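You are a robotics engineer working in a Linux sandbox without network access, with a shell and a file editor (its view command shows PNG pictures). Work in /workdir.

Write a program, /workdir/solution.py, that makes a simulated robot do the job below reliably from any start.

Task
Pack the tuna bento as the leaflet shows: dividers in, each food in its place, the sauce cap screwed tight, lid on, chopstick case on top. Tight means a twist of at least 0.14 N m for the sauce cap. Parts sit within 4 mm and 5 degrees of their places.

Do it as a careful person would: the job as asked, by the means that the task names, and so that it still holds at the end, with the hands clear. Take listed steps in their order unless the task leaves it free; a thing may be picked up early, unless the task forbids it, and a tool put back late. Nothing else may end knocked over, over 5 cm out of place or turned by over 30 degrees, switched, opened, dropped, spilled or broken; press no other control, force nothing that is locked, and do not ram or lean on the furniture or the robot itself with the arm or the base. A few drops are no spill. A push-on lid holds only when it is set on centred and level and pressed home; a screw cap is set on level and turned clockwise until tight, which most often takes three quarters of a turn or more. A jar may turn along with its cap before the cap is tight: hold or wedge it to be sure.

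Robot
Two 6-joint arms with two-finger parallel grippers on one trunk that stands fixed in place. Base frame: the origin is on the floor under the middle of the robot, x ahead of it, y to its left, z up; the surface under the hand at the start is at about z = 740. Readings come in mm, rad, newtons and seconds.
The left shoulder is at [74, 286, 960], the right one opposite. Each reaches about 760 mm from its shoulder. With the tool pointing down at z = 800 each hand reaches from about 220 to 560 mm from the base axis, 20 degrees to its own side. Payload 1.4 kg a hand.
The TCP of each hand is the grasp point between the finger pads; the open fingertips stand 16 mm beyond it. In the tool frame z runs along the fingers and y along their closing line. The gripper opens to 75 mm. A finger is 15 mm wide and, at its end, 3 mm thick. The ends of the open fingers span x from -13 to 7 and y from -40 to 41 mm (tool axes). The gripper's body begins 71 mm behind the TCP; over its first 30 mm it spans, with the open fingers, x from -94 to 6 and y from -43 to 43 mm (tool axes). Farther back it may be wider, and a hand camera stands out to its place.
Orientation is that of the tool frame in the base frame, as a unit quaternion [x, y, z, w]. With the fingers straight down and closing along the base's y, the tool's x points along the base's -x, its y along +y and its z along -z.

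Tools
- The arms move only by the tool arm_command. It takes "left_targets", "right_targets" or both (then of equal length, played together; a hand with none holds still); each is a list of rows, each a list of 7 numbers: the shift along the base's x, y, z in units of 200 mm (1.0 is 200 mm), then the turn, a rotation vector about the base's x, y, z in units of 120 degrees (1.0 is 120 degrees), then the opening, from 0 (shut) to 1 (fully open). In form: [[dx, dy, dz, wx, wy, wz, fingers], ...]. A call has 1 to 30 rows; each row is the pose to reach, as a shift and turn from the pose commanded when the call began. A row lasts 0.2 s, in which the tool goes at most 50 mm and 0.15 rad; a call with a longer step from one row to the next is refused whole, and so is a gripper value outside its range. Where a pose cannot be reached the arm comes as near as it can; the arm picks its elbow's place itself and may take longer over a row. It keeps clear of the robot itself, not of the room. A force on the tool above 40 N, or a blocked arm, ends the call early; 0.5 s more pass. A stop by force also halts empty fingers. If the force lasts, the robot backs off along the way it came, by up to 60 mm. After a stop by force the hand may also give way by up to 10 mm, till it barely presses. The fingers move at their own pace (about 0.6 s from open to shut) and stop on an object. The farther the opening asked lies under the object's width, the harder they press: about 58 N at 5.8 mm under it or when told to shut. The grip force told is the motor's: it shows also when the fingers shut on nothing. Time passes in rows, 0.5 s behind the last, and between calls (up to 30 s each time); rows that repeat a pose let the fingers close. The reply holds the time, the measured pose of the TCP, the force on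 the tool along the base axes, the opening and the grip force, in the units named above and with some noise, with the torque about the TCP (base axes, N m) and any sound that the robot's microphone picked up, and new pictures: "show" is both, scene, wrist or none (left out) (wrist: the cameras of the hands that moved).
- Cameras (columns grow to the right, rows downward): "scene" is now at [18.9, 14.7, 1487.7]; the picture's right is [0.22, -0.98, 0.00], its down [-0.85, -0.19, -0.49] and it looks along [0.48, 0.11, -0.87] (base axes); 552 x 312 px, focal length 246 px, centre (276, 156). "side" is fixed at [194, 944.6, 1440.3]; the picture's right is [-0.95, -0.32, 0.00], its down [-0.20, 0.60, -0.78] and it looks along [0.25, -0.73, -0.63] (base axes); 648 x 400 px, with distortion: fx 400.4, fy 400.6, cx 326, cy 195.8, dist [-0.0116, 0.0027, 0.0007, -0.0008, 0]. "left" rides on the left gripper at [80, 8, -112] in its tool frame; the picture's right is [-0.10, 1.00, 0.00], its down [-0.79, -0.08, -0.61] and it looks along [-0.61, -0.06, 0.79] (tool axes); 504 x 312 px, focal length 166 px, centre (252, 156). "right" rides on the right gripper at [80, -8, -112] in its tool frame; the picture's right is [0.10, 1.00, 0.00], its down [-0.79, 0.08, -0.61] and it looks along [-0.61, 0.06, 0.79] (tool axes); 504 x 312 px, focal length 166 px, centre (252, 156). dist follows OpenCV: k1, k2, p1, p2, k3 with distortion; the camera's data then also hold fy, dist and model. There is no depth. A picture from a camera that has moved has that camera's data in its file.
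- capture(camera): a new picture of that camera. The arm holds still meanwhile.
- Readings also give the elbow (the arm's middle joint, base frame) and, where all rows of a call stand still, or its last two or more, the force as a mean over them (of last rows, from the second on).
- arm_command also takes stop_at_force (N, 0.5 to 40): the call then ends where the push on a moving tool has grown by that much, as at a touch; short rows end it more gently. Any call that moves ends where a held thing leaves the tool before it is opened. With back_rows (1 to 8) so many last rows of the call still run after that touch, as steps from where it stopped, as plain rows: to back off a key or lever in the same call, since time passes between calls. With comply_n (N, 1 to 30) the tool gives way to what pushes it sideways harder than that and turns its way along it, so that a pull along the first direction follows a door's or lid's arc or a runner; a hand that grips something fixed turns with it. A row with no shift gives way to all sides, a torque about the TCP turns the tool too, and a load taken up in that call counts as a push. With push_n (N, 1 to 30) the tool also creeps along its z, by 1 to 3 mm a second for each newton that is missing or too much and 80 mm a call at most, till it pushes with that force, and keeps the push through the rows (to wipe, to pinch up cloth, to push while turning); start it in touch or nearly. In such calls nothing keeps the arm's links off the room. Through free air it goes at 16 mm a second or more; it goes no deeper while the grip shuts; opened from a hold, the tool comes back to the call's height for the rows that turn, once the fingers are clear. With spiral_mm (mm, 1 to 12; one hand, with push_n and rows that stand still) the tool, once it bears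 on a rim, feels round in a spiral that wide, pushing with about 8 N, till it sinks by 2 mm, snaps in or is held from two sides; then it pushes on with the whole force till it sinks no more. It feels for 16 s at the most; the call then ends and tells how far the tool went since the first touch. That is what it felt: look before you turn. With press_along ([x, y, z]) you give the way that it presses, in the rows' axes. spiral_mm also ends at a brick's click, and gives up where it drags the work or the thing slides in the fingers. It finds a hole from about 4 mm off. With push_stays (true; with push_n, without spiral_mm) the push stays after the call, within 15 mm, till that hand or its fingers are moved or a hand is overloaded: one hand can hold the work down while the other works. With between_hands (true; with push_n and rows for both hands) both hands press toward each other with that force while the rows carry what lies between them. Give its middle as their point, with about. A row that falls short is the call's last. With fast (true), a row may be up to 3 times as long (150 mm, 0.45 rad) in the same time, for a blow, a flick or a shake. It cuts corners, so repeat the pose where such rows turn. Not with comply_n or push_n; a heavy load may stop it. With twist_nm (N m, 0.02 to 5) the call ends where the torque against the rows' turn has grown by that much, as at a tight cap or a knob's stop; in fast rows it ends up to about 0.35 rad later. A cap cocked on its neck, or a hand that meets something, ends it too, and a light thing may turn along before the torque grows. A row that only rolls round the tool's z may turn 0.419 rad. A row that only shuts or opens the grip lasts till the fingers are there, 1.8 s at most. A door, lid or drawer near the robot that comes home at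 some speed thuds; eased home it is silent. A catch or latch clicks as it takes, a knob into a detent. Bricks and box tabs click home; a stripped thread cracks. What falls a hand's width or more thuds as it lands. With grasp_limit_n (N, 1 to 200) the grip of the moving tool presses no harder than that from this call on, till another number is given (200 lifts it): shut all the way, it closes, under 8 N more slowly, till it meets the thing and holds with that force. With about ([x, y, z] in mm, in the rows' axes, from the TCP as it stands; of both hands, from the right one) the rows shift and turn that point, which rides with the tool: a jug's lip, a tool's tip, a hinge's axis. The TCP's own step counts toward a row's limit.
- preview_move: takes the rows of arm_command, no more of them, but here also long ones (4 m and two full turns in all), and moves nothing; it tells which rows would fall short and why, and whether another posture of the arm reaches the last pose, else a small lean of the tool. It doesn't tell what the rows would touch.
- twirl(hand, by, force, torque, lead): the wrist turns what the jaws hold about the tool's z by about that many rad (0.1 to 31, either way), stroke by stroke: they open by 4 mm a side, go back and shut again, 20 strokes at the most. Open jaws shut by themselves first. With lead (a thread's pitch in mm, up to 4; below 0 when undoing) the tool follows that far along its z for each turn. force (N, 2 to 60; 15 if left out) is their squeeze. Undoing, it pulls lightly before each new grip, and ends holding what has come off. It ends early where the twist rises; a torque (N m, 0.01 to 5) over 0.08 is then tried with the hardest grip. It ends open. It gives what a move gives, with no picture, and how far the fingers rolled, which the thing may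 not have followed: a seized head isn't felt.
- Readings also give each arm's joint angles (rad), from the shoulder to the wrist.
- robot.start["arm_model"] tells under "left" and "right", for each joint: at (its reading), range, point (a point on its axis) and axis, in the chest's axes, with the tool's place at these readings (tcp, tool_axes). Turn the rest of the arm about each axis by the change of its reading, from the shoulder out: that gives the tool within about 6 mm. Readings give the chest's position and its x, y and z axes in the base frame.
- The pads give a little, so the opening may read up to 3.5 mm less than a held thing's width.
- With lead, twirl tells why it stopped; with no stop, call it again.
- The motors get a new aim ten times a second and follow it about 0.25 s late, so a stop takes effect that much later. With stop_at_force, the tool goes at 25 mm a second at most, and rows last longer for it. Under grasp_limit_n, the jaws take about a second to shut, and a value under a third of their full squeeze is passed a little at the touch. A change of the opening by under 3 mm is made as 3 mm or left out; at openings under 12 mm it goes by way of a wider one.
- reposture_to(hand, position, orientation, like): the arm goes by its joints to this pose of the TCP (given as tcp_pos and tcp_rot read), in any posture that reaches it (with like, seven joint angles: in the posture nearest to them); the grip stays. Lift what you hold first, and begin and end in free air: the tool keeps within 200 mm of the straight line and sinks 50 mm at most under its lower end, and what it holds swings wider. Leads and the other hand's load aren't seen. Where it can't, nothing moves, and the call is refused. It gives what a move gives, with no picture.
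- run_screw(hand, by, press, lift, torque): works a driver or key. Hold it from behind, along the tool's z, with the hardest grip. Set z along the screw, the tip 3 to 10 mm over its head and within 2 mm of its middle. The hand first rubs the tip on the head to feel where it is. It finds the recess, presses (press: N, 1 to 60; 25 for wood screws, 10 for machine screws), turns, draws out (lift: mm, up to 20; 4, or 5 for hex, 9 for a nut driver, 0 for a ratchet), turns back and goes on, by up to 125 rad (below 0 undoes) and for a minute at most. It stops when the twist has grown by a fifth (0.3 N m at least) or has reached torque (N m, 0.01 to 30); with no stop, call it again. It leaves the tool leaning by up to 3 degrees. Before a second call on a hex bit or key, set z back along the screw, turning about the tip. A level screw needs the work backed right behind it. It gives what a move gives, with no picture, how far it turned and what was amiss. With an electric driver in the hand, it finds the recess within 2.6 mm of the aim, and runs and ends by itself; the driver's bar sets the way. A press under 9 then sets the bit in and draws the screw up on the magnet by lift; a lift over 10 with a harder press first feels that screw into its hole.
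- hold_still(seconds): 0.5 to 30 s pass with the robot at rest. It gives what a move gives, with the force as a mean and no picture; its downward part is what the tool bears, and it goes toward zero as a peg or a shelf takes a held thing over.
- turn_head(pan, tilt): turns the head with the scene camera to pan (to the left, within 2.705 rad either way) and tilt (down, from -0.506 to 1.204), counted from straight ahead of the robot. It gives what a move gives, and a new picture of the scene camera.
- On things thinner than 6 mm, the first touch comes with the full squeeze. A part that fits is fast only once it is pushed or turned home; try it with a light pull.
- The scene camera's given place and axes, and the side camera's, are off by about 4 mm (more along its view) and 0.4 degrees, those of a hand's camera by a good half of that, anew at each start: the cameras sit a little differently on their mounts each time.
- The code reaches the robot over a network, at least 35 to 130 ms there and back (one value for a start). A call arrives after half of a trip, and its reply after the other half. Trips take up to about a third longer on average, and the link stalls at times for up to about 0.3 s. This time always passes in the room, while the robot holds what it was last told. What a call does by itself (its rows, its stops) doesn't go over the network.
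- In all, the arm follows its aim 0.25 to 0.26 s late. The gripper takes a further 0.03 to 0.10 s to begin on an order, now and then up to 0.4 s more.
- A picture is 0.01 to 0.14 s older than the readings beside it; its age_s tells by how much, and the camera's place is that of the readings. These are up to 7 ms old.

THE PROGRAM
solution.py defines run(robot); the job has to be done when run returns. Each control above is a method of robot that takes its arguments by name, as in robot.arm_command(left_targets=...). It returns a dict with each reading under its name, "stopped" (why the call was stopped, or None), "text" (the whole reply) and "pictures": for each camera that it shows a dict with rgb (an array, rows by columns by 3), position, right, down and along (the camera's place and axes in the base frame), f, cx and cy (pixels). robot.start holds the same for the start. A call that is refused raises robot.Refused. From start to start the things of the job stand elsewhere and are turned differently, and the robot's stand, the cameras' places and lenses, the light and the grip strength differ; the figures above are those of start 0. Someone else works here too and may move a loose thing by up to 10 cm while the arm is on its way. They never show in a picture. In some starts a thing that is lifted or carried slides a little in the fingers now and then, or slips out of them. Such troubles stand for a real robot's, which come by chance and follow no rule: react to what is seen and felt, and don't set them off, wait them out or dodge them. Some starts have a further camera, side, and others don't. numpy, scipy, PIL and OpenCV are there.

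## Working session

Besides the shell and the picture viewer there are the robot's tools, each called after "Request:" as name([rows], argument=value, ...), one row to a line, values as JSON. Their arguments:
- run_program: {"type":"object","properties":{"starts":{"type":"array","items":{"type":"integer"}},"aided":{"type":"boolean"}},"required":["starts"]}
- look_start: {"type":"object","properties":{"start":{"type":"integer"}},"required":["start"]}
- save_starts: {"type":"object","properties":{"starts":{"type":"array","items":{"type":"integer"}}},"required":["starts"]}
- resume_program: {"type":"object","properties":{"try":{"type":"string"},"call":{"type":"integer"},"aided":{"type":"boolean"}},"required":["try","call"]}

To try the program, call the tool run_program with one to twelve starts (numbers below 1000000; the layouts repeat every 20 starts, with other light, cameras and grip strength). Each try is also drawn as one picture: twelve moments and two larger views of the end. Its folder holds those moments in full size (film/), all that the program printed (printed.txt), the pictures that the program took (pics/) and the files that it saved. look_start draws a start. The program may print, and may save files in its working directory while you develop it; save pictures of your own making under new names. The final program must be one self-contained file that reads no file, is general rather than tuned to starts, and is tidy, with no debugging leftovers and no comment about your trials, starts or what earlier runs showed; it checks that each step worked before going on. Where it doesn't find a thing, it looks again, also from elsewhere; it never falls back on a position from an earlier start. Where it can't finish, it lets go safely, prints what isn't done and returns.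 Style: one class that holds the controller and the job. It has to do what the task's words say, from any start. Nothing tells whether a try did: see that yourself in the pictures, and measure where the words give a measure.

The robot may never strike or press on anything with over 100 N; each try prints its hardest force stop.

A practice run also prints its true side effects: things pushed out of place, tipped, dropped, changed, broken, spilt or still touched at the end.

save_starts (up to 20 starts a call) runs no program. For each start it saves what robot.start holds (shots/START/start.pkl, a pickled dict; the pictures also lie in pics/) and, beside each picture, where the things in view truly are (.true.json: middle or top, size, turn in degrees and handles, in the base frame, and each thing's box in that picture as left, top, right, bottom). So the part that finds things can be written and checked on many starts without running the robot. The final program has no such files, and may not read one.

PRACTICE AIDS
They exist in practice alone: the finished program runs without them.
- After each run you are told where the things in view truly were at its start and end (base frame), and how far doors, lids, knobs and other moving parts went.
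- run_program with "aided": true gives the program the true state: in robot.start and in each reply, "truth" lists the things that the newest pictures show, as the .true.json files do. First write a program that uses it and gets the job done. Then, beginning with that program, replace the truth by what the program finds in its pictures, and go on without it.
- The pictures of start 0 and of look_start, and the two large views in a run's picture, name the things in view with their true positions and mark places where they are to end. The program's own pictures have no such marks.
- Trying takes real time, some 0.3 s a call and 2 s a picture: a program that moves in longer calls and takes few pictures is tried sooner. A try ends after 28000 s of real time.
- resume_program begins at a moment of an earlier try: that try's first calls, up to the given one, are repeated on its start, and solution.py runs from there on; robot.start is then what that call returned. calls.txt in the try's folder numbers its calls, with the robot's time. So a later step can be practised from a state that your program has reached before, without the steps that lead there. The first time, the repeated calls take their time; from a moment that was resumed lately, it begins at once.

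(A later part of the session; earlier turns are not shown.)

```bash
cd /workdir && cat src/00_head.py src/05_arm.py src/10_shapes.py src/18_grips.py
```

```text
"""Packs the tuna bento as its leaflet shows.

The left arm assembles; the right arm hands it the things that lie beyond its reach.  The arms' readings
are a few degrees off, so one Kalman filter estimates their errors together with the places of all things,
from the edges of known shapes in the hand cameras' pictures.  Lengths are in mm, angles in rad.
"""
from contextlib import suppress
from itertools import islice
from types import SimpleNamespace

import cv2
import numpy as np
from numpy.linalg import inv, norm
from scipy.spatial.transform import Rotation

DEG = np.pi / 180
TABLE_Z, BOARD_Z = 740.0, 750.0
BOARD_HALF = np.array([161.4, 441, 5])


# ---------------------------------------------------------------- rigid poses (4 x 4, any leading axes)

def shift(x=0.0, y=0.0, z=0.0):
    out = np.zeros(np.broadcast(x, y, z).shape + (4, 4)) + np.eye(4)
    out[..., 0, 3], out[..., 1, 3], out[..., 2, 3] = x, y, z
    return out


def turn(axis, angle):
    a, b = (axis + 1) % 3, (axis + 2) % 3
    out = np.zeros(np.shape(angle) + (4, 4)) + np.eye(4)
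    out[..., a, a] = out[..., b, b] = np.cos(angle)
    out[..., b, a], out[..., a, b] = np.sin(angle), -np.sin(angle)
    return out


def twist(step):
    """The pose for a shift and a rotation vector."""
    step = np.array(step, float)
    out = shift(step[..., 0], step[..., 1], step[..., 2])
    spin = Rotation.from_rotvec(step[..., 3:].reshape(-1, 3))
    out[..., :3, :3] = spin.as_matrix().reshape(step.shape[:-1] + (3, 3))
    return out


def untwist(pose):
    spin = Rotation.from_matrix(pose[..., :3, :3].reshape(-1, 3, 3)).as_rotvec()
    return np.concatenate([pose[..., :3, 3], spin.reshape(pose.shape[:-2] + (3,))], -1)


def carry(pose, points):
    return points @ np.swapaxes(pose[..., :3, :3], -1, -2) + pose[..., None, :3, 3]


def unit(vectors):
    return vectors / (norm(vectors, axis=-1, keepdims=True) + 1e-9)


def yaw_of(pose):
    return np.arctan2(pose[..., 1, 0] - pose[..., 0, 1], pose[..., 0, 0] + pose[..., 1, 1])


def tilt_of(pose):
    return np.arccos(np.clip(pose[..., 2, 2], -1, 1))


def wrap(angle, period=2 * np.pi):
    return (angle + period / 2) % period - period / 2


def grid(*axes):
    """All combinations of the axes' values, one flat array for each axis."""
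    return [values.ravel() for values in np.meshgrid(*axes, indexing='ij')]


# ---------------------------------------------------------------- the arm

SIDE = {'left': 1, 'right': -1}
JOINT_LOW = np.array([-2.0, -1.3, 0.45, -1.47, -1.4, -1.99])
JOINT_HIGH = np.array([2.0, 1.9, 2.9, 1.49, 1.4, 1.99])
JOINT_SINK = np.array([0, 5, 3.5, 0, 0, 0]) / 1e3
FLIP = np.diag([-1.0, 1, -1, 1])
CAMERA_MOUNT = {'left': twist([79.5, 8.0, -111.5, -0.4964, -0.5476, 1.6019]),
                'right': twist([79.5, -7.7, -112.0, -0.5334, -0.4840, 1.4158])}


def links(hand, q):
    """Poses of shoulder, elbow, pitch joint, wrist and tool."""
    q = np.moveaxis(np.asarray(q), -1, 0)
    shoulder = shift(60, 300 * SIDE[hand], 960) @ turn(2, q[0]) @ shift(20)
    elbow = shoulder @ turn(1, q[1]) @ shift(z=264)
    pitch = elbow @ turn(1, q[2] - np.pi / 2) @ shift(245, 0, 60)
    wrist = pitch @ turn(1, q[3] - np.pi / 2) @ shift(z=-74)
    tool = wrist @ turn(0, q[4]) @ turn(2, q[5]) @ FLIP @ shift(44, 0, 166.3)
    return shoulder, elbow, pitch, wrist, tool


def forward(hand, q):
    return links(hand, q)[-1]


def inverse(hand, tool):
    """Joint angles for a tool pose; one that is too far gives an elbow angle below its range."""
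    wrist = shift(-60, -300 * SIDE[hand], -960) @ tool @ shift(-44, 0, -166.3) @ FLIP
    pan = np.arctan2(wrist[..., 1, 3], wrist[..., 0, 3])
    m = turn(2, -pan) @ wrist
    pitch = np.arctan2(m[..., 0, 2], m[..., 2, 2])
    out, up = m[..., 0, 3] - 20 + 74 * np.sin(pitch), m[..., 2, 3] + 74 * np.cos(pitch)
    span, upper, fore = np.hypot(out, up), 264.0, np.hypot(245, 60)
    lift = np.arctan2(out, up) - np.arccos(np.clip((upper**2 + span**2 - fore**2) / (2 * upper * span), -1, 1))
    bend = np.arccos(np.clip((span**2 - upper**2 - fore**2) / (2 * upper * fore), -1, 1)) + np.arctan2(60, 245)
    return np.stack([pan, lift, bend, pitch + np.pi - lift - bend, -np.arcsin(np.clip(m[..., 1, 2], -1, 1)),
                     np.arctan2(m[..., 1, 0], m[..., 1, 1])], -1)


def joint_margin(q):
    return np.minimum(q - JOINT_LOW, JOINT_HIGH - q).min(-1)


def gravity_load(hand, q):
    """Torque of the arm's own weight on each joint, N m."""
    shoulder, elbow, pitch, _, tool = links(hand, q)
    base = inv(shoulder)
    elbow, pitch, gripper = base @ elbow, base @ pitch, base @ tool @ shift(-34, 0, -116)
    at_pitch = 0.0108 * (gripper - pitch)[..., 0, 3]
    at_elbow = at_pitch + 0.02 * (pitch - elbow)[..., 0, 3]
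    none = 0 * at_pitch
    return np.stack([none, at_elbow + 0.032 * elbow[..., 0, 3], at_elbow, at_pitch,
                     -0.0108 * gripper[..., 1, 3], none], -1)


def friction_lag(hand, q):
    """How far each joint comes to rest behind its command."""
    return (np.array([6.5, 6, 7.5, 12.5, 13.5, 12.7]) + np.array([0, 2, 1.3, 0, 0, 0]) * abs(gravity_load(hand, q))) / 1e3


# An arm's errors, six numbers each: joint offset, sag per N m, play, wander, camera mount, arm base.
ERROR_MEAN = DEG * np.array([[0] * 6, [0, 0.03, 0, 0.4, 0.05, 0], [0.16, 0.07, 0.04, 0.04, 0.09, 0.08],
                             [0] * 6, [0] * 6, [0] * 6]).ravel()
ERROR_SPREAD = np.r_[DEG * np.array([1.2, 1.8, 1.8, 2.8, 2.2, 2.5, 0, 0.08, 0.15, 0.3, 0.4, 0]),
                     DEG * np.array([0.05] * 6 + [0.1, 0.12, 0.14, 0.2, 0.2, 0.2]),
                     [1.6, 1.3, 2.0], [0.25 * DEG] * 3, [2.5, 2.5, 2.0], [0.35 * DEG] * 3]
WANDER = slice(18, 24)


def true_tool(hand, q, slack, errors):
    """The tool's pose at these readings; slack tells at which end of its play each joint stands."""
    offset, sag, play, wander, _, base = np.moveaxis(errors.reshape(errors.shape[:-1] + (6, 6)), -2, 0)
    load = gravity_load(hand, q)
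    droop = sag * load + np.array([0, 0, 0, 0.08, 0.08, 0]) * DEG * np.tanh(load / 0.08)
    foot = shift(60, 300 * SIDE[hand], 900)
    return foot @ twist(base) @ inv(foot) @ forward(hand, q + offset + droop - play * slack + wander)


def true_mount(hand, errors):
    return CAMERA_MOUNT[hand] @ twist(errors[..., 24:30])


def finger_points(opening, step):
    """Points on the edges of both fingers, in the tool's frame."""
    height = np.r_[np.arange(0, 48, step), 48, 60, 73, 87]
    front = np.interp(height, [0, 8, 16, 29, 43, 87], [-8, -11, -14, -22, -35, -78])
    rear = np.interp(height, [0, 8, 16], [4, 6, 7])
    thick = np.interp(height, [0, 12, 43, 87], [3, 3.7, 10, 21])
    half = opening / 2 + 0 * height
    lines = [(front, half), (front, half + 3), ((front + rear) / 2, half + thick), (rear, half + thick), (rear, half)]
    one = np.vstack([np.c_[x, y, 16 - height] for x, y in lines])
    return np.stack([one, one * [1, -1, 1]])


BODY_POINTS = np.vstack([np.c_[tuple(grid(np.linspace(-94, 6, 6), np.linspace(-46, 46, 5), [-71, -101]))],
                         np.c_[tuple(grid([-84, -44, -4], [-40, 0, 40], [-140, -180, -220]))],
                         np.c_[tuple(grid([30, 55, 75], [-22, 0, 22], [-104, -150]))],
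                         [(x, y, z) for x, z in ((92, -105), (104, -120), (104, -150)) for y in (-22, 0, 22)]])


# ---------------------------------------------------------------- shapes

# Colour of each material as brightness, red over green and green over blue (see colour_features, times 100):
# means, spreads and the three correlations.
COLOURS = {
    'board': (0, 3.4, 7.6, 16, 0.7, 0.9, -0.4, -0.3, 0.6),
    'table': (-24, 8.3, 10.1, 18, 1.3, 1.2, -0.6, -0.35, 0.7),
    'floor': (-115, 17, 9, 25, 4, 2, -0.3, -0.2, 0.8),
    'grey': (-45, 0, 0.5, 35, 1.3, 2, -0.2, -0.2, 0.6),
    'red': (-77, 52, 4, 28, 7, 1.2, -0.65, 0, 0.26),
    'black': (-130, 1.5, 6, 40, 2, 4, 0, -0.5, 0.4),
    'brown': (-115, 10, 6, 30, 4.5, 3, -0.7, -0.4, 0.3),
    'flesh': (-45, 28, -0.7, 22, 7, 1.3, -0.85, 0.4, -0.5),
    'fat': (15, 6, 3.3, 20, 1.8, 1.3, -0.5, -0.3, 0),
    'crust': (-75, 10, 11, 30, 2.8, 2.8, -0.7, -0.8, 0.7),
    'yellow': (-3, 5.5, 21, 26, 2.4, 3.5, -0.78, -0.2, 0.5),
    'white': (15, 0, 2, 22, 0.9, 1.5, -0.37, -0.59, -0.1),
    'green': (-41, -9.7, 19, 30, 4.6, 7, 0.3, -0.41, -0.9),
    'pink': (-10, 11, 0.7, 28, 2.1, 1.5, -0.57, -0.31, -0.16),
}
# Glossy materials mirror what is around them, and so may look like any of several others.
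GLOSSY = {'lacquer': ('red', 'flesh', 'pink'), 'lacquer side': ('red', 'flesh', 'brown', 'floor', 'crust'),
          'black lacquer': ('black', 'grey'), 'rice': ('white', 'grey'),
          'glazed flesh': ('flesh', 'pink'), 'glazed fat': ('fat', 'white'),
          'seared': ('crust', 'brown', 'floor'), 'dark gloss': ('brown', 'floor'), 'glare': ('black', 'grey', 'white')}
MATERIALS = list(COLOURS) + list(GLOSSY) + ['sauce', 'mirror', 'lining', 'ridge']


def solid(rings, place=np.eye(4), traced=None, posts=slice(None)):
    """Faces and edges of a stack of rounded rectangles.

    A ring is (half x, half y, corner radius, z, material up to the next ring).  traced names the rings
    whose edges are to be looked for, and posts the bands between them whose upright edges are; all, if left out.
    """
    angle = (np.arange(4)[:, None] + np.linspace(0, 1, 7)).ravel() * np.pi / 2
    corner = np.repeat([[1, 1], [-1, 1], [-1, -1], [1, -1]], 7, 0)
    rim = np.c_[np.cos(angle), np.sin(angle)]
    nodes = np.array([carry(place, np.c_[corner * [x - r, y - r] + r * rim, np.full(28, z)])
                      for x, y, r, z, _ in rings])
    after = np.roll(nodes, -1, 1)
    faces = np.stack([nodes[:-1], after[:-1], after[1:], nodes[1:]], 2).reshape(-1, 4, 3)
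    index = np.arange(len(faces)).reshape(-1, 28)
    area = norm(np.cross(faces[:, 2] - faces[:, 0], faces[:, 3] - faces[:, 1]), axis=1) / 2
    pairs = [(nodes[k, j], after[k, j], index[k - 1, j], index[k, j])
             for k in traced or range(1, len(rings) - 1) for j in range(28)]
    for k, band in list(enumerate(index))[posts]:
        wide = [j for j in range(28) if area[band[j]] > 1e-6]
        pairs += [(nodes[k, j], nodes[k + 1, j], band[before], band[j]) for before, j in zip(np.roll(wide, 1), wide)]
    pairs = [pair for pair in pairs if area[list(pair[2:])].min() > 1e-6]
    return SimpleNamespace(faces=faces, area=area, ends=np.array([pair[:2] for pair in pairs]).reshape(-1, 2, 3),
                           sides=np.array([pair[2:] for pair in pairs], int).reshape(-1, 2),
                           material=np.repeat([MATERIALS.index(ring[4]) for ring in rings[:-1]], 28))


def block(x, y, r, z, material, place=np.eye(4), bevel=0.0):
    """A block of one material about its middle, by its half sizes."""
    wall = [(x, y, r, -z, material), (x, y, r, z - bevel, material)]
    top = [(x - bevel, y - bevel, max(r - bevel, 0), z, material)] if bevel else []
    return solid([(0, 0, 0, -z, material)] + wall + top + [(0, 0, 0, z, material)], place)


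def disc(*profile, **edges):
    return solid([(r, r, r, z, material) for r, z, material in profile], **edges)


def shape(solids, half, period, boxes=None, count=360, lined=False, panes=(), sharp=False, brim=None):
    """A thing's looks and bulk.  period is the turn about z after which it looks the same (0: any turn);
    boxes, as (middle, half sizes), stand for it where it hides or blocks something; panes block but don't hide.
    Behind the edges of a lined shape lies its own lining; those of a sharp one show mostly by contrast.
    brim is the height of the outline that it shows from above, if that isn't its top."""
    start = np.cumsum([0] + [len(part.faces) for part in solids])
    faces, area, material = (np.concatenate([getattr(part, key) for part in solids])
                             for key in ('faces', 'area', 'material'))
    normal = unit(np.cross(faces[:, 2] - faces[:, 0], faces[:, 3] - faces[:, 1]))
    pick = np.searchsorted(np.cumsum(area), (np.arange(count) + 0.5) / count * area.sum())
    u, v = (np.arange(count) * np.array([[0.7549], [0.5698]]) % 1)[..., None]
    a, b, c, d = np.moveaxis(faces[pick], 1, 0)
    near, far = norm(b - a, axis=1, keepdims=True), norm(c - d, axis=1, keepdims=True)
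    v = v * (near + far) / (near + np.sqrt(near**2 + v * (far**2 - near**2)) + 1e-9)
    return SimpleNamespace(
        half=np.array(half, float), period=period, lined=lined, small=max(half) < 50, sharp=sharp or max(half) < 50,
        boxes=np.array(boxes or [((0, 0, 0), half)], float), panes=np.array(panes, float), brim=brim or half[2],
        normal=normal, middle=faces.mean(1), material=material, ends=np.concatenate([part.ends for part in solids]),
        sides=np.concatenate([part.sides + first for part, first in zip(solids, start)]),
        points=(1 - v) * (a + u * (b - a)) + v * (d + u * (c - d)), face=pick, patch=area.sum() / count)


def frame_boxes(x, y, wall, low, high):
    z, half = (low + high) / 2, (high - low) / 2
    return ([((0, side * (y - wall / 2), z), (x, wall / 2, half)) for side in (-1, 1)]
            + [((side * (x - wall / 2), 0, z), (wall / 2, y, half)) for side in (-1, 1)])


def cup(material):
    return shape([disc((0, -13, material), (16.3, -13, material), (17.5, 13, material), (0, 13, material))],
                 (17.5, 17.5, 13), 0)


def divider(x, y=0, top='lacquer'):
    return solid([(0, 0, 0, -17, top), (x, 2.5, 0, -17, 'lacquer side'), (x, 2.5, 0, 17, top), (0, 0, 0, 17, top)],
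                 shift(y=y), traced=[2])


def open_box(*dividers):
    """The box, with the tops of the dividers (half x, half y, x) that stand in it."""
    rings = [(123.5, 88, 3, -27.5, 'black'), (123.5, 88, 3, 27.5, 'black'), (118.9, 83.5, 0, 27.5, 'red'),
             (118.9, 83.5, 0, -17.5, 'lining'), (0, 0, 0, -17.5, 'lining')]
    ridges = [solid([(x, y, 0, 16, 'lining'), (x, y, 0, 16.5, 'ridge'), (0, 0, 0, 16.5, 'ridge')], shift(at), posts=slice(0))
              for x, y, at in dividers]
    return shape([solid(rings, traced=[2], posts=slice(0))] + ridges, (123.5, 88, 27.5), np.pi,
                 frame_boxes(123.5, 88, 4, -27.5, 27.5) + [((0, 0, -22.5), (123.5, 88, 5))], 900, True)


def lid(z=0.0):
    """The lid alone or, at its height z over the box's middle, the closed box."""
    rings = [(118.6, 83.1, 0, -11), (118.6, 83.1, 0, -5), (123.5, 88, 0, -5), (123.5, 88, 0, -1), (113.7, 78.2, 0, -1)]
    frame = solid([ring + ('black lacquer',) for ring in rings], shift(z=z), traced=[2, 3], posts=slice(0))
    rails = [((0, y, z + 5), (44.5, 1.8, 6)) for y in (-14.7, 14.7)]
    return shape([frame] + [block(x, y, 0, up, 'black lacquer', shift(*middle)) for middle, (x, y, up) in rails],
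                 (123.5, 88, 27.5 if z else 11), np.pi, frame_boxes(123.5, 88, 10, -27.5 if z else -8, z - 1) + rails, 900,
                 panes=[((0, 0, z - 6), (118, 83, 5))], sharp=True)


def rice_ball():
    end = [(0, 0, 0, 24), (7, 6, 5, 24), (12, 11, 8, 22), (14.7, 13.7, 9.5, 18), (15.5, 14.5, 10, 12),
           (14.8, 13.8, 10, 5)]
    rings = [(x, y, r, -z) for x, y, r, z in end] + end[::-1]
    return shape([solid([ring + ('black' if k == 5 else 'rice',) for k, ring in enumerate(rings)],
                        turn(0, np.pi / 2))], (15.5, 24, 14.5), np.pi, brim=4)


FLOOR_Z, LID_Z = -17.5, 32.5
SHAPES = {
    'box': open_box(),
    'divided box': open_box((117.5, 2.5, 0), (2.5, 82, -40.2), (2.5, 82, 40.2)),
    'lid': lid(),
    'closed box': lid(LID_Z),
    'long divider': shape([divider(117.5)], (117.5, 2.5, 17), np.pi),
    'short divider': shape([divider(82)], (82, 2.5, 17), np.pi),
    'rack': shape([divider(x, y, 'lacquer side') for x, y in ((117.5, 38), (82, 0), (82, -38))], (117.5, 40, 17),
                  2 * np.pi, count=900),
    'tuna': shape([solid([(0, 0, 0, -8, 'seared'), (11, 22, 2, -8, 'seared'), (11, 22, 2, 8, 'glazed fat'),
                          (7.5, 18.5, 0.5, 8, 'glazed flesh'), (0, 0, 0, 8, 'glazed flesh')])], (11, 22, 8), np.pi),
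    'omelette': shape([block(13, 21, 5, 11, 'yellow', bevel=1.5)], (13, 21, 11), np.pi),
    'rice ball': rice_ball(),
    'roll': shape([disc((0, -12, 'black'), (16, -12, 'black'), (16, 12, 'white'), (5.5, 12, 'green'), (0, 12, 'green'))],
                  (16, 16, 12), 0),
    'bean cup': cup('green'),
    'ginger cup': cup('pink'),
    'pot': shape([disc((0, -14.5, 'mirror'), (17.8, -14.5, 'mirror'), (17.8, 5, 'mirror'), (15.8, 14.5, 'mirror'),
                       posts=slice(2)),
                  disc((15.8, 8, 'mirror'), (15.8, 14.5, 'sauce'), (0, 14.5, 'sauce'))], (18, 18, 14.5), 0),
    'closed pot': shape([disc((0, -16.8, 'mirror'), (17.8, -16.8, 'mirror'), (17.8, 7.2, 'yellow'), (19.4, 7.2, 'yellow'),
                              (19.4, 16.8, 'yellow'), (0, 16.8, 'yellow'), traced=[1, 3, 4])], (19.4, 19.4, 16.8), 0),
    'cap': shape([block(19.4, 19.4, 19.4, 4.8, 'yellow')], (19.4, 19.4, 4.8), 0),
    'case': shape([block(100, 11, 2, 9, 'lacquer', bevel=1.5)], (100, 11, 9), np.pi, sharp=True),
}


# ---------------------------------------------------------------- grips and places

HOVER = 55.0
FINE = np.array([1.0, 1.0, 1.5, 0.02, 0.02, 0.02])
PITCHES = np.array([-45, -35, -25, -16, -8, 0, 8, 16, 25, 33, 40, 45, 48]) * DEG
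# Where things are taken if not across their middle: x, y, z, the hand's heading, width, depth of the tips, cost.
HANDLES = {
    'box': [(0, y, 20, heading, 4.6, 16, 0) for y in (-85.8, 85.8) for heading in (0, 180)]
    + [(x, y, 20, heading, 4.6, 16, 0.8) for x in (-121.5, 121.5) for y in (-25, 25) for heading in (90, 270)],
    'long divider': [(34, 0, 13, 180, 5, 16, 0), (-34, 0, 13, 0, 5, 16, 0)],
    'short divider': [(x, 0, 13, heading, 5, 16, 0.5 * ((x > 0) == (heading == 0)))
                      for x in (-24, 24) for heading in (0, 180)],
    'lid': [(0, 0, 5, heading, 33, 3.5, 0) for heading in (0, 180)]
    + [(0, y, 5, heading, 3.6, 3.5, 3) for y in (-14.7, 14.7) for heading in (0, 180)],
    'case': [(side * x, 0, 0, heading, 22, 4, cost) for side, heading in ((1, 0), (-1, 180))
             for x, cost in ((0, 0), (60, 0.5), (85, 1.4), (-60, 1.7), (-85, 2.4))],
    'closed pot': [(0, 0, 12, heading, 38.8, 3.5, 0) for heading in range(0, 360, 15)],
}
SQUEEZE = {'box': 58, 'long divider': 58, 'short divider': 58, 'lid': 30, 'case': 25, 'pot': 15, 'cap': 45,
           'closed pot': 30}
SOFT_SQUEEZE = 3.5
# Things that look the same on their side, and the opening below which the pads hold them lying so.
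NARROW = {'rice ball': 28.5, 'omelette': 22.8}
# The leaflet's places: x to the right and y to the back for someone who faces the gold fan, and the turn.
PLACES = {'long divider': [(0, 0, 0)], 'short divider': [(-40.2, 0, 90), (40.2, 0, 90)],
          'tuna': [(-24.5, 43, 0), (24.5, 43, 0), (0, 43, 0)], 'omelette': [(64, 43, 0), (98, 43, 0)],
          'rice ball': [(-99, 43, 0), (-63, 43, 0)], 'ginger cup': [(18.75, -43, 0)], 'bean cup': [(-18.75, -43, 0)],
          'roll': [(-99, -43, 0), (-63, -43, 0)], 'pot': [(81, -43, 0)], 'lid': [(0, 0, 0)], 'case': [(0, 0, 0)]}
# The left arm's joint angles at which it shows the pot to the right hand, and the twist that it gives the cap.
SHOWING, TIGHT = np.array([-0.35, 0.52, 1.7, 0.15, -0.55, 0]), 0.2


def resting_frame(shape, pose):
    """The turn, in a thing's own frame, whose z is the axis that points most nearly up."""
    up = pose[2, :3]
    if abs(up[2]) > norm(up[:2]):
        return turn(1, np.pi * (up[2] < 0))
    heading = np.arctan2(up[1], up[0])
    return turn(2, np.round(heading / (np.pi / 2)) * np.pi / 2 if shape.period else heading) @ turn(1, np.pi / 2)


def levelled(shape, pose):
    """The pose set level on the side that is lowest, with the middle at z = 0, and the middle's height over that side."""
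    rest = resting_frame(shape, pose)
    level = shift(*pose[:2, 3]) @ turn(2, yaw_of(pose @ rest)) @ inv(rest)
    return level, abs(level[2, :3]) @ shape.half if shape.period else shape.half[2 * int(abs(level[2, 2]) > 0.5)]


def handles(kind, pose):
    """Where a thing that lies like this can be taken: poses in its frame whose y is the closing line, and for
    each the width, the depth of the fingertips, the cost, and how far along and up the grip may be shifted."""
    shape = SHAPES[kind]
    rest = resting_frame(shape, pose) if shape.small else np.eye(4)
    half = abs(rest[:3, :3].T) @ shape.half if shape.period else np.roll(shape.half, int(abs(rest[2, 2]) < 0.5))
    circular = not shape.period and abs(rest[2, 2]) > 0.5
    if kind in HANDLES and (shape.period or circular):
        rows = [row + (0, 0) for row in HANDLES[kind]]
    else:
        deepest = max(half[2] - 4.5, 3)
        rows = [(0, 0, 0, heading, 2 * half[int(heading % 180 == 0)], depth, 0.1 * (deepest - depth),
                 max(half[int(heading % 180 > 0)] - 9, 0) * (not circular), 0.3 * half[2])
                for heading in range(0, 360, 15 if circular else 90) for depth in {deepest, 3, 0.5}]
    x, y, z, heading, *figures = np.array(rows).T
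    return rest @ shift(x, y, z) @ turn(2, heading * DEG), np.array(figures).T


def grip_poses(anchors, figures, draws):
    """The tool's poses for grips at these handles, the same once the pads have set the thing straight between
    them, and their costs.  A draw is pitch, skew, incline and the shares of the shifts along and up."""
    (_, depth, cost, along, rise), (pitch, skew, incline, *shares) = figures.T, draws.T
    along, rise = along * shares[0], rise * shares[1]
    anchors, hand = anchors @ shift(along, 0, rise), turn(1, pitch) @ FLIP @ shift(2.5, 0, depth - 16)
    return (anchors @ turn(2, skew) @ turn(0, incline) @ hand, anchors @ turn(0, incline / 2 * (rise > 0)) @ hand,
            cost + 1.2 * abs(pitch) + 4 * abs(skew) + 4 * abs(incline) + 0.06 * abs(along) + 0.15 * rise)


def backed(tools, distance):
    """The tool's poses drawn upward by this distance, in the plane of its fingers."""
    way = unit([0, 0, 1] - tools[..., :3, 1] * tools[..., 2:3, 1]) * np.asarray(distance)[..., None]
    return shift(*np.moveaxis(way, -1, 0)) @ tools
```

```bash
cd /workdir && cat src/20_class.py src/25_track.py
```

```text
# ---------------------------------------------------------------- the controller and the job

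KINDS = (['box', 'lid', 'case', 'long divider'] + ['short divider'] * 2 + ['tuna'] * 3 + ['omelette'] * 2
         + ['rice ball'] * 2 + ['ginger cup', 'bean cup'] + ['roll'] * 2 + ['pot', 'cap'])
PARKED = {'left': np.array([1.25, -0.15, 1.5, 1.4, 0, 0]), 'right': np.array([-0.15, -0.4, 1.3, 1.4, 0, 0])}
JOINT_LEVER = np.array([400, 450, 450, 250, 180, 120])
# How far a joint may jump as it breaks loose, backward and forward.
JOINT_JOLT = np.array([[2, 9, 5, 4, 2.5, 2.5], [2, 5, 5, 4, 2.5, 2.5]]) / 1e3
JOINT_CHOICES = np.c_[tuple(grid(*[[0, 1]] * 6))][1:]


class BentoPacker:
    def __init__(self, robot):
        self.robot = robot
        self.rng = np.random.default_rng(0)
        self.arms = {hand: SimpleNamespace(q=None, goal=None, command=None, slack=np.zeros(6), errors=ERROR_MEAN.copy(),
                                           width=75.0, opening=75.0, margin=45, hold=0, sliding=None, lifted=None,
                                           gaps=[], rows=np.arange(36) + 36 * k)
                     for k, hand in enumerate(SIDE)}
        self.things = [SimpleNamespace(number=k, kind=kind, shape=SHAPES[kind], pose=None, holder=None, origin=None,
                                       place=None, seated=False, doubtful=False, tumbled=False, ambiguous=False,
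                                       heading=np.zeros(3), shunned=[], rows=np.arange(6) + 72 + 6 * k)
                       for k, kind in enumerate(KINDS)]
        self.box, self.lid, self.case, *self.dividers = self.things[:6]
        self.pot, self.cap = self.things[-2:]
        self.cov = np.diag(np.r_[ERROR_SPREAD, ERROR_SPREAD, np.zeros(6 * len(KINDS))]**2)
        self.gains, self.fixtures, self.floors, self.board, self.leaflet = {}, [], [], None, None
        self.front, self.examined, self.packed, self.tight = np.eye(4), None, [], False
        self.take_readings(robot.start)

    # ------------------------------------------------------------ moving the arms

    def take_readings(self, reply):
        for hand, arm in self.arms.items():
            angles, side = reply[hand + '_joint angles'], SIDE[hand]
            tool = forward(hand, [-side * angles[0], angles[1], angles[3], angles[4],
                                  side * (angles[5] - np.pi / 2), side * angles[6]])
            tool[:3, 3] = reply[hand + '_tcp_pos']
            self.joints_moved(arm, inverse(hand, tool))
            arm.width = reply[hand + '_width']
        return reply

    def joints_moved(self, arm, q):
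        """Follows the joints' play; the wandering part of the errors is forgotten with the way covered."""
        if arm.q is not None:
            moved = np.sign(q - arm.q) * np.maximum(abs(q - arm.q) - 0.0015, 0)
            arm.slack = np.clip(arm.slack + moved / 0.003, -1, 1)
            kept, rows = np.exp(-norm(moved) / 0.6 - 0.2 * np.minimum(abs(moved) / 0.01, 1)), arm.rows[WANDER]
            arm.errors[WANDER] *= kept
            self.cov[rows] *= kept[:, None]
            self.cov[:, rows] *= kept
            self.cov[rows, rows] += (1 - kept**2) * ERROR_SPREAD[WANDER]**2
        arm.q = q
        if arm.command is None:
            arm.goal = q

    def tool(self, hand):
        arm = self.arms[hand]
        return true_tool(hand, arm.q, arm.slack, arm.errors)

    def joints_for(self, hand, tools):
        """The readings at which the tool truly has these poses, coming from where the arm is."""
        arm, q = self.arms[hand], inverse(hand, tools)
        for _ in range(3):
            slack = np.clip(arm.slack + (q - arm.q) / 0.006, -1, 1)
            q = inverse(hand, forward(hand, q) @ inv(true_tool(hand, q, slack, arm.errors)) @ tools)
        return q

    def regain_command(self, hand):
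        """Rows count from the commanded pose, which is unknown at the start and after a stop: set it anew."""
        arm = self.arms[hand]
        q = np.clip(arm.q, JOINT_LOW, JOINT_HIGH)
        tool = forward(hand, q - JOINT_SINK)
        arm.command, arm.goal = q, q
        try:
            self.take_readings(self.robot.reposture_to(hand=hand, position=tool[:3, 3].tolist(),
                                                       orientation=Rotation.from_matrix(tool[:3, :3]).as_quat().tolist()))
        except self.robot.Refused:
            arm.command = arm.q + JOINT_SINK

    def play(self, hand, commands, opening=None, **options):
        """Runs the arm through these joint commands; returns the last reply, or None if it was stopped."""
        arm = self.arms[hand]
        if arm.command is None:
            self.regain_command(hand)
        arm.opening = arm.opening if opening is None else float(np.clip(opening, 0, 75))
        dense = [arm.command]
        for q in commands:
            step = untwist(inv(forward(hand, dense[-1])) @ forward(hand, q))
            count = int(max(norm(step[:3]) / 44, norm(step[3:]) / 0.135, abs(q - dense[-1]).max() / 0.15)) + 1
            dense += list(np.linspace(dense[-1], q, count + 1)[1:])
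        for first in range(1, len(dense), 30):
            start, tools = (forward(hand, q - JOINT_SINK) for q in (arm.command, dense[first:first + 30]))
            rows = np.c_[(tools - start)[:, :3, 3] / 200, untwist(tools @ inv(start))[:, 3:] / (120 * DEG),
                         np.full(len(tools), arm.opening / 75)]
            reply = self.take_readings(self.robot.arm_command(**{hand + '_targets': rows.tolist()}, **options))
            arm.command = dense[first + len(tools) - 1]
            if reply['stopped'] or 'push_n' in options or any('out of reach' in key for key in reply):
                for each in self.arms.values():
                    each.command, each.goal = None, each.q
                reply = None
                break
        self.check_hold(hand)
        return reply

    def check_hold(self, hand):
        arm, thing = self.arms[hand], self.held(hand)
        if thing is not None and arm.width < arm.hold:
            pose = self.where(thing)
            self.assume(thing, shift(z=BOARD_Z + thing.shape.half[2] - pose[2, 3]) @ pose, np.eye(6))
            thing.doubtful = thing.tumbled = True
            raise RuntimeError(f'the {thing.kind} slipped out of the fingers')

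    def follow(self, hand, path, opening=None, rest=2, **options):
        """Follows a path of readings, each joint led by as much as friction holds it back."""
        arm = self.arms[hand]
        if arm.command is None:
            self.regain_command(hand)
        path = np.vstack([arm.goal, path])
        lag = friction_lag(hand, path)
        lead, commands = np.clip((arm.command - arm.goal) / lag[0], -1, 1), []
        for k in range(1, len(path)):
            lead = np.clip(lead + (path[k] - path[k - 1]) / 0.004, -1, 1)
            commands.append(path[k] + lead * lag[k])
        arm.goal = path[-1]
        return self.play(hand, commands + commands[-1:] * rest, opening, **options)

    def sweep(self, hand, way, pace):
        """A path by the joints through these angles, which slows down towards each of them."""
        path = [self.arms[hand].goal]
        for goal in way:
            start = path[-1]
            step = untwist(inv(forward(hand, start)) @ forward(hand, goal))
            count = max(norm(step[:3]) / 34, norm(step[3:]) / 0.11, abs(goal - start).max() / 0.11) / pace
            if count > 0.05:
                share = np.r_[np.linspace(0, 1 - 0.4 / max(count, 1), int(count) + 2)[1:], 1]
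                path += list(start + share[:, None] * (goal - start))
        return path[1:] + path[-1:]

    def miss(self, hand, target):
        return untwist(inv(self.tool(hand)) @ target)

    def settle(self, hand, target, tolerance, tries=6):
        """Works the tool up to this pose against the joints' friction, moving as few joints as will do."""
        arm, tolerance = self.arms[hand], np.array(tolerance)
        for _ in range(tries):
            miss = self.miss(hand, target) / tolerance
            if arm.command is None or abs(miss).max() < 1:
                break
            slopes = (untwist(inv(forward(hand, arm.q)) @ forward(hand, arm.q + 1e-5 * np.eye(6))) / tolerance).T * 1e5
            some = slopes * JOINT_CHOICES[:, None]
            ways = np.linalg.solve(np.swapaxes(some, 1, 2) @ some + 400 * np.eye(6), (miss @ some)[..., None])[..., 0]
            jolt = (JOINT_CHOICES * (norm(slopes, axis=0) * JOINT_JOLT[(ways > 0) * 1, np.arange(6)])**2).sum(1)
            way = ways[np.argmin(((ways @ slopes.T - miss)**2).sum(1) + 0.4 * jolt)]
            sign = np.sign(way)
            lag = friction_lag(hand, arm.q)
            lead = np.clip(sign * (arm.command - arm.q) + np.maximum(0.002, 0.6 * abs(way)),
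                           lag + arm.errors[12:18] * (1 - sign * arm.slack) + abs(way), 1.4 * lag + 0.012 + abs(way))
            self.play(hand, [np.where(sign, arm.q + sign * lead, arm.command)] * 3)
        self.relax(hand)

    def relax(self, hand):
        """Takes the strain off joints that stick far behind their command, lest they jump later."""
        arm = self.arms[hand]
        lag = friction_lag(hand, arm.q)
        if arm.command is not None and (abs(arm.command - arm.q) > 1.15 * lag).any():
            self.play(hand, [np.clip(arm.command, arm.q - 0.7 * lag, arm.q + 0.7 * lag)])
        arm.goal = arm.q

    # ------------------------------------------------------------ seeing

    def view_of(self, camera, picture):
        view = make_view(picture)
        if camera in self.arms:
            arm = self.arms[camera]
            tool = view.pose @ inv(CAMERA_MOUNT[camera])
            arm.gaps.append((forward(camera, arm.q) - tool)[:3, 3])
            self.joints_moved(arm, inverse(camera, shift(*np.median(arm.gaps[-41:], 0)) @ tool))
            view.hand, view.q, view.slack = camera, arm.q, arm.slack
            mask_hand(view, arm.width)
        spots = np.c_[tuple(grid(np.linspace(-0.9, 0.9, 30), np.linspace(-0.95, 0.95, 70), [1]))] * BOARD_HALF
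        board = shift(470, 80, BOARD_Z - 5) if self.board is None else self.board
        pixels, seen = look_up(view, project(view, carry(inv(self.camera(view)) @ board, spots)))
        balance = board_balance(pixels[seen])
        if balance is not None:
            self.gains.setdefault(camera, []).append(balance)
        develop(view, picture['rgb'], np.median(self.gains.get(camera, [np.ones(3)])[-9:], 0))
        return view

    def picture(self, hand):
        """A view from the hand's camera, taken again if the arm had not yet come to rest."""
        for _ in range(3):
            before = self.arms[hand].q
            view = self.view_of(hand, self.robot.capture(camera=hand)['pictures'][hand])
            if abs(view.q - before).max() < 0.01:
                break
        return view

    def camera(self, view):
        if view.hand is None:
            return view.pose
        errors = self.arms[view.hand].errors
        return true_tool(view.hand, view.q, view.slack, errors) @ true_mount(view.hand, errors)

    def frame(self, holder):
        """A thing's pose is kept in the frame of what holds it: a hand, the box, or None for the room."""
        return np.eye(4) if holder is None else self.where(self.box) if holder == 'box' else self.tool(holder)

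    def where(self, thing):
        return self.frame(thing.holder) @ thing.pose

    def known(self, without=()):
        return [thing for thing in self.things if thing.pose is not None and thing not in without
                and (thing.holder != 'box' or self.box.pose is not None)]

    def blocks(self, frame=np.eye(4), without=()):
        """The boxes that stand for all known things but these, in this frame."""
        known = self.known(without)
        into = [shift(*-thing.shape.boxes[:, 0].T) @ inv(self.where(thing)) @ frame for thing in known]
        return (np.concatenate(into + [np.zeros((0, 4, 4))]),
                np.concatenate([thing.shape.boxes[:, 1] for thing in known] + [np.zeros((0, 3))]))

    def spread(self, thing, pose, sideways, up, tilt, yaw):
        """Covariance in a thing's own frame, from spreads along and about the room's axes."""
        yaw = yaw if thing.shape.period or tilt_of(pose) > 1 else 0
        axes = np.kron(np.eye(2), pose[:3, :3])
        return axes.T @ np.diag(np.square([sideways, sideways, up, tilt, tilt, yaw])) @ axes

    def assume(self, thing, pose, cov, holder=None):
        """Starts a thing's estimate afresh from its pose in the room."""
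        thing.pose, thing.holder = inv(self.frame(holder)) @ pose, holder
        self.cov[thing.rows], self.cov[:, thing.rows] = 0, 0
        self.cov[np.ix_(thing.rows, thing.rows)] = cov

    def loosen(self, thing, sideways, up=0.0, tilt=0.0, yaw=0.0):
        self.cov[np.ix_(thing.rows, thing.rows)] += self.spread(thing, self.where(thing), sideways, up, tilt, yaw)

    def expect(self, view, thing, change=np.zeros(84)):
        """The thing's pose in the camera's frame, and its slopes by the arms' errors, the box's pose and its own."""
        changes = change + np.vstack([np.zeros(84), 1e-5 * np.eye(84)])
        errors = {hand: arm.errors + changes[:, arm.rows] for hand, arm in self.arms.items()}
        camera = true_tool(view.hand, view.q, view.slack, errors[view.hand]) @ true_mount(view.hand, errors[view.hand])
        frame = np.eye(4)
        if thing.holder == 'box':
            frame = self.where(self.box) @ twist(changes[:, self.box.rows])
        elif thing.holder:
            arm = self.arms[thing.holder]
            frame = true_tool(thing.holder, arm.q, arm.slack, errors[thing.holder])
        poses = inv(camera) @ frame @ thing.pose @ twist(changes[:, 78:])
        return poses[0], untwist(inv(poses[0]) @ poses[1:]).T / 1e-5

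    def fuse(self, view, thing, seen, info):
        """Kalman update with a pose seen by a hand's camera.  Returns how unlikely it was, or None if it is refused."""
        rows = np.r_[:78, thing.rows]
        ray, (depth, tilt) = inv(seen)[:3, 3], (0.5, 0.15) if thing.holder == view.hand else (0.05, 0.04)
        shaded = thing.holder == 'box' and thing.shape.small and thing not in (self.pot, self.cap)
        noise = np.diag(np.square([1.5 if shaded else 0.15] * 3
                                  + [tilt if thing.shape.small else 0.2 / thing.shape.half.max()] * 3))
        noise[:3, :3] += np.outer(ray, ray) * depth**2 * thing.shape.small
        change = np.zeros(len(self.cov))
        for _ in range(3):
            expected, slopes = self.expect(view, thing, change[rows])
            news = untwist(inv(expected) @ seen) + slopes @ change[rows]
            shared = self.cov[:, rows] @ slopes.T
            narrowing = np.eye(6) + info @ (1.01 * slopes @ shared[rows] + noise)
            trust = np.linalg.solve(narrowing, info)
            change = shared @ trust @ news
        if news @ trust @ news > 35:
            return None
        self.cov = self.cov - shared @ trust @ shared.T
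        self.cov = (self.cov + self.cov.T) / 2
        for arm in self.arms.values():
            arm.errors = arm.errors + change[arm.rows]
        for other in self.things:
            if other.pose is not None:
                other.pose = other.pose @ twist(change[other.rows])
        return news @ trust @ news + np.linalg.slogdet(narrowing)[1]

    def observe(self, view, thing):
        """Looks for the thing where it is expected and takes in what the view shows.

        Returns how well the view bears the estimate out, or 0 if the thing isn't there.
        """
        rows, shape = np.r_[:78, thing.rows], thing.shape
        pose, slopes = self.expect(view, thing)
        cov = slopes @ self.cov[np.ix_(rows, rows)] @ slopes.T
        blocks = self.blocks(self.camera(view), [thing])
        if thing.holder == view.hand and self.arms[view.hand].width > 18:
            view = SimpleNamespace(**{**vars(view), 'free': np.ones_like(view.free)})
        blur = np.sqrt(np.trace(cov[:3, :3]) + np.trace(cov[3:, 3:]) * shape.half.max()**2)
        start, _, share = search(view, shape, pose, cov, blocks, self.rng, int(np.clip(2 * np.log(blur), 0, 7)))
        if blur > 8:
            cov = cov * (8 / blur)**2 + np.diag(np.square([1.5] * 3 + [0.015] * 3))
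        starts = [(start, (3, 2, 2) if shape.small or blur < 4 else (8, 5, 3, 2, 2))]
        starts += [(pose, (5, 3, 2, 2))] * (shape.small or shape.lined)
        starts += [(start, (16, 10, 6, 3, 2, 2))] * bool(shape.lined and blur > 12)
        seen, info, found = max((fit_edges(view, shape, each, 4 * cov, blocks, reaches) for each, reaches in starts),
                                key=lambda fit: fit[2])
        self.stats = share, found, start, seen
        if shape.lined:
            needed = 0.25 if self.lid.holder == view.hand else 0.42
        else:
            needed = 0.55 if share < 0.2 else 0.4 if shape.small else 0.3
        if found < needed:
            return 0
        surprise = self.fuse(view, thing, seen, info)
        return 0 if surprise is None else found * np.exp(-surprise / 70)

    def snapshot(self):
        return self.cov.copy(), [thing.pose for thing in self.things], [arm.errors.copy() for arm in self.arms.values()]

    def restore(self, cov, poses, errors):
        self.cov = cov.copy()
        for thing, pose in zip(self.things, poses):
            thing.pose = pose
        for arm, values in zip(self.arms.values(), errors):
            arm.errors = values.copy()

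    def choose(self, views, thing, ways):
        """Keeps that one of the ways (pose, covariance) for the thing which the views bear out best, if any."""
        trials = [(0, self.snapshot())]
        for pose, cov in ways:
            self.assume(thing, pose, cov, thing.holder)
            likelihood = 1 - 0.1 * tilt_of(pose) * (thing.tumbled and tilt_of(pose) > 1)
            trials.append((likelihood * sum(self.observe(view, thing) for view in views), self.snapshot()))
            self.restore(*trials[0][1])
        merit, state = max(trials, key=lambda trial: trial[0])
        self.restore(*state)
        self.merits = [trial[0] for trial in trials]
        return merit > 0.3 * len(views)

    def shown(self, view, thing):
        """The share of the thing's outline that ought to show in the view."""
        camera = self.camera(view)
        points = carry(inv(camera) @ self.where(thing), corner_points(thing.shape) * [1, 1, 0] + [0, 0, thing.shape.half[2]])
        free = look_up(view, project(view, points))[1] & (points[:, 2] > 30)
        return np.mean(free & ~hidden(np.zeros(3), points, self.blocks(camera, [thing])))
```

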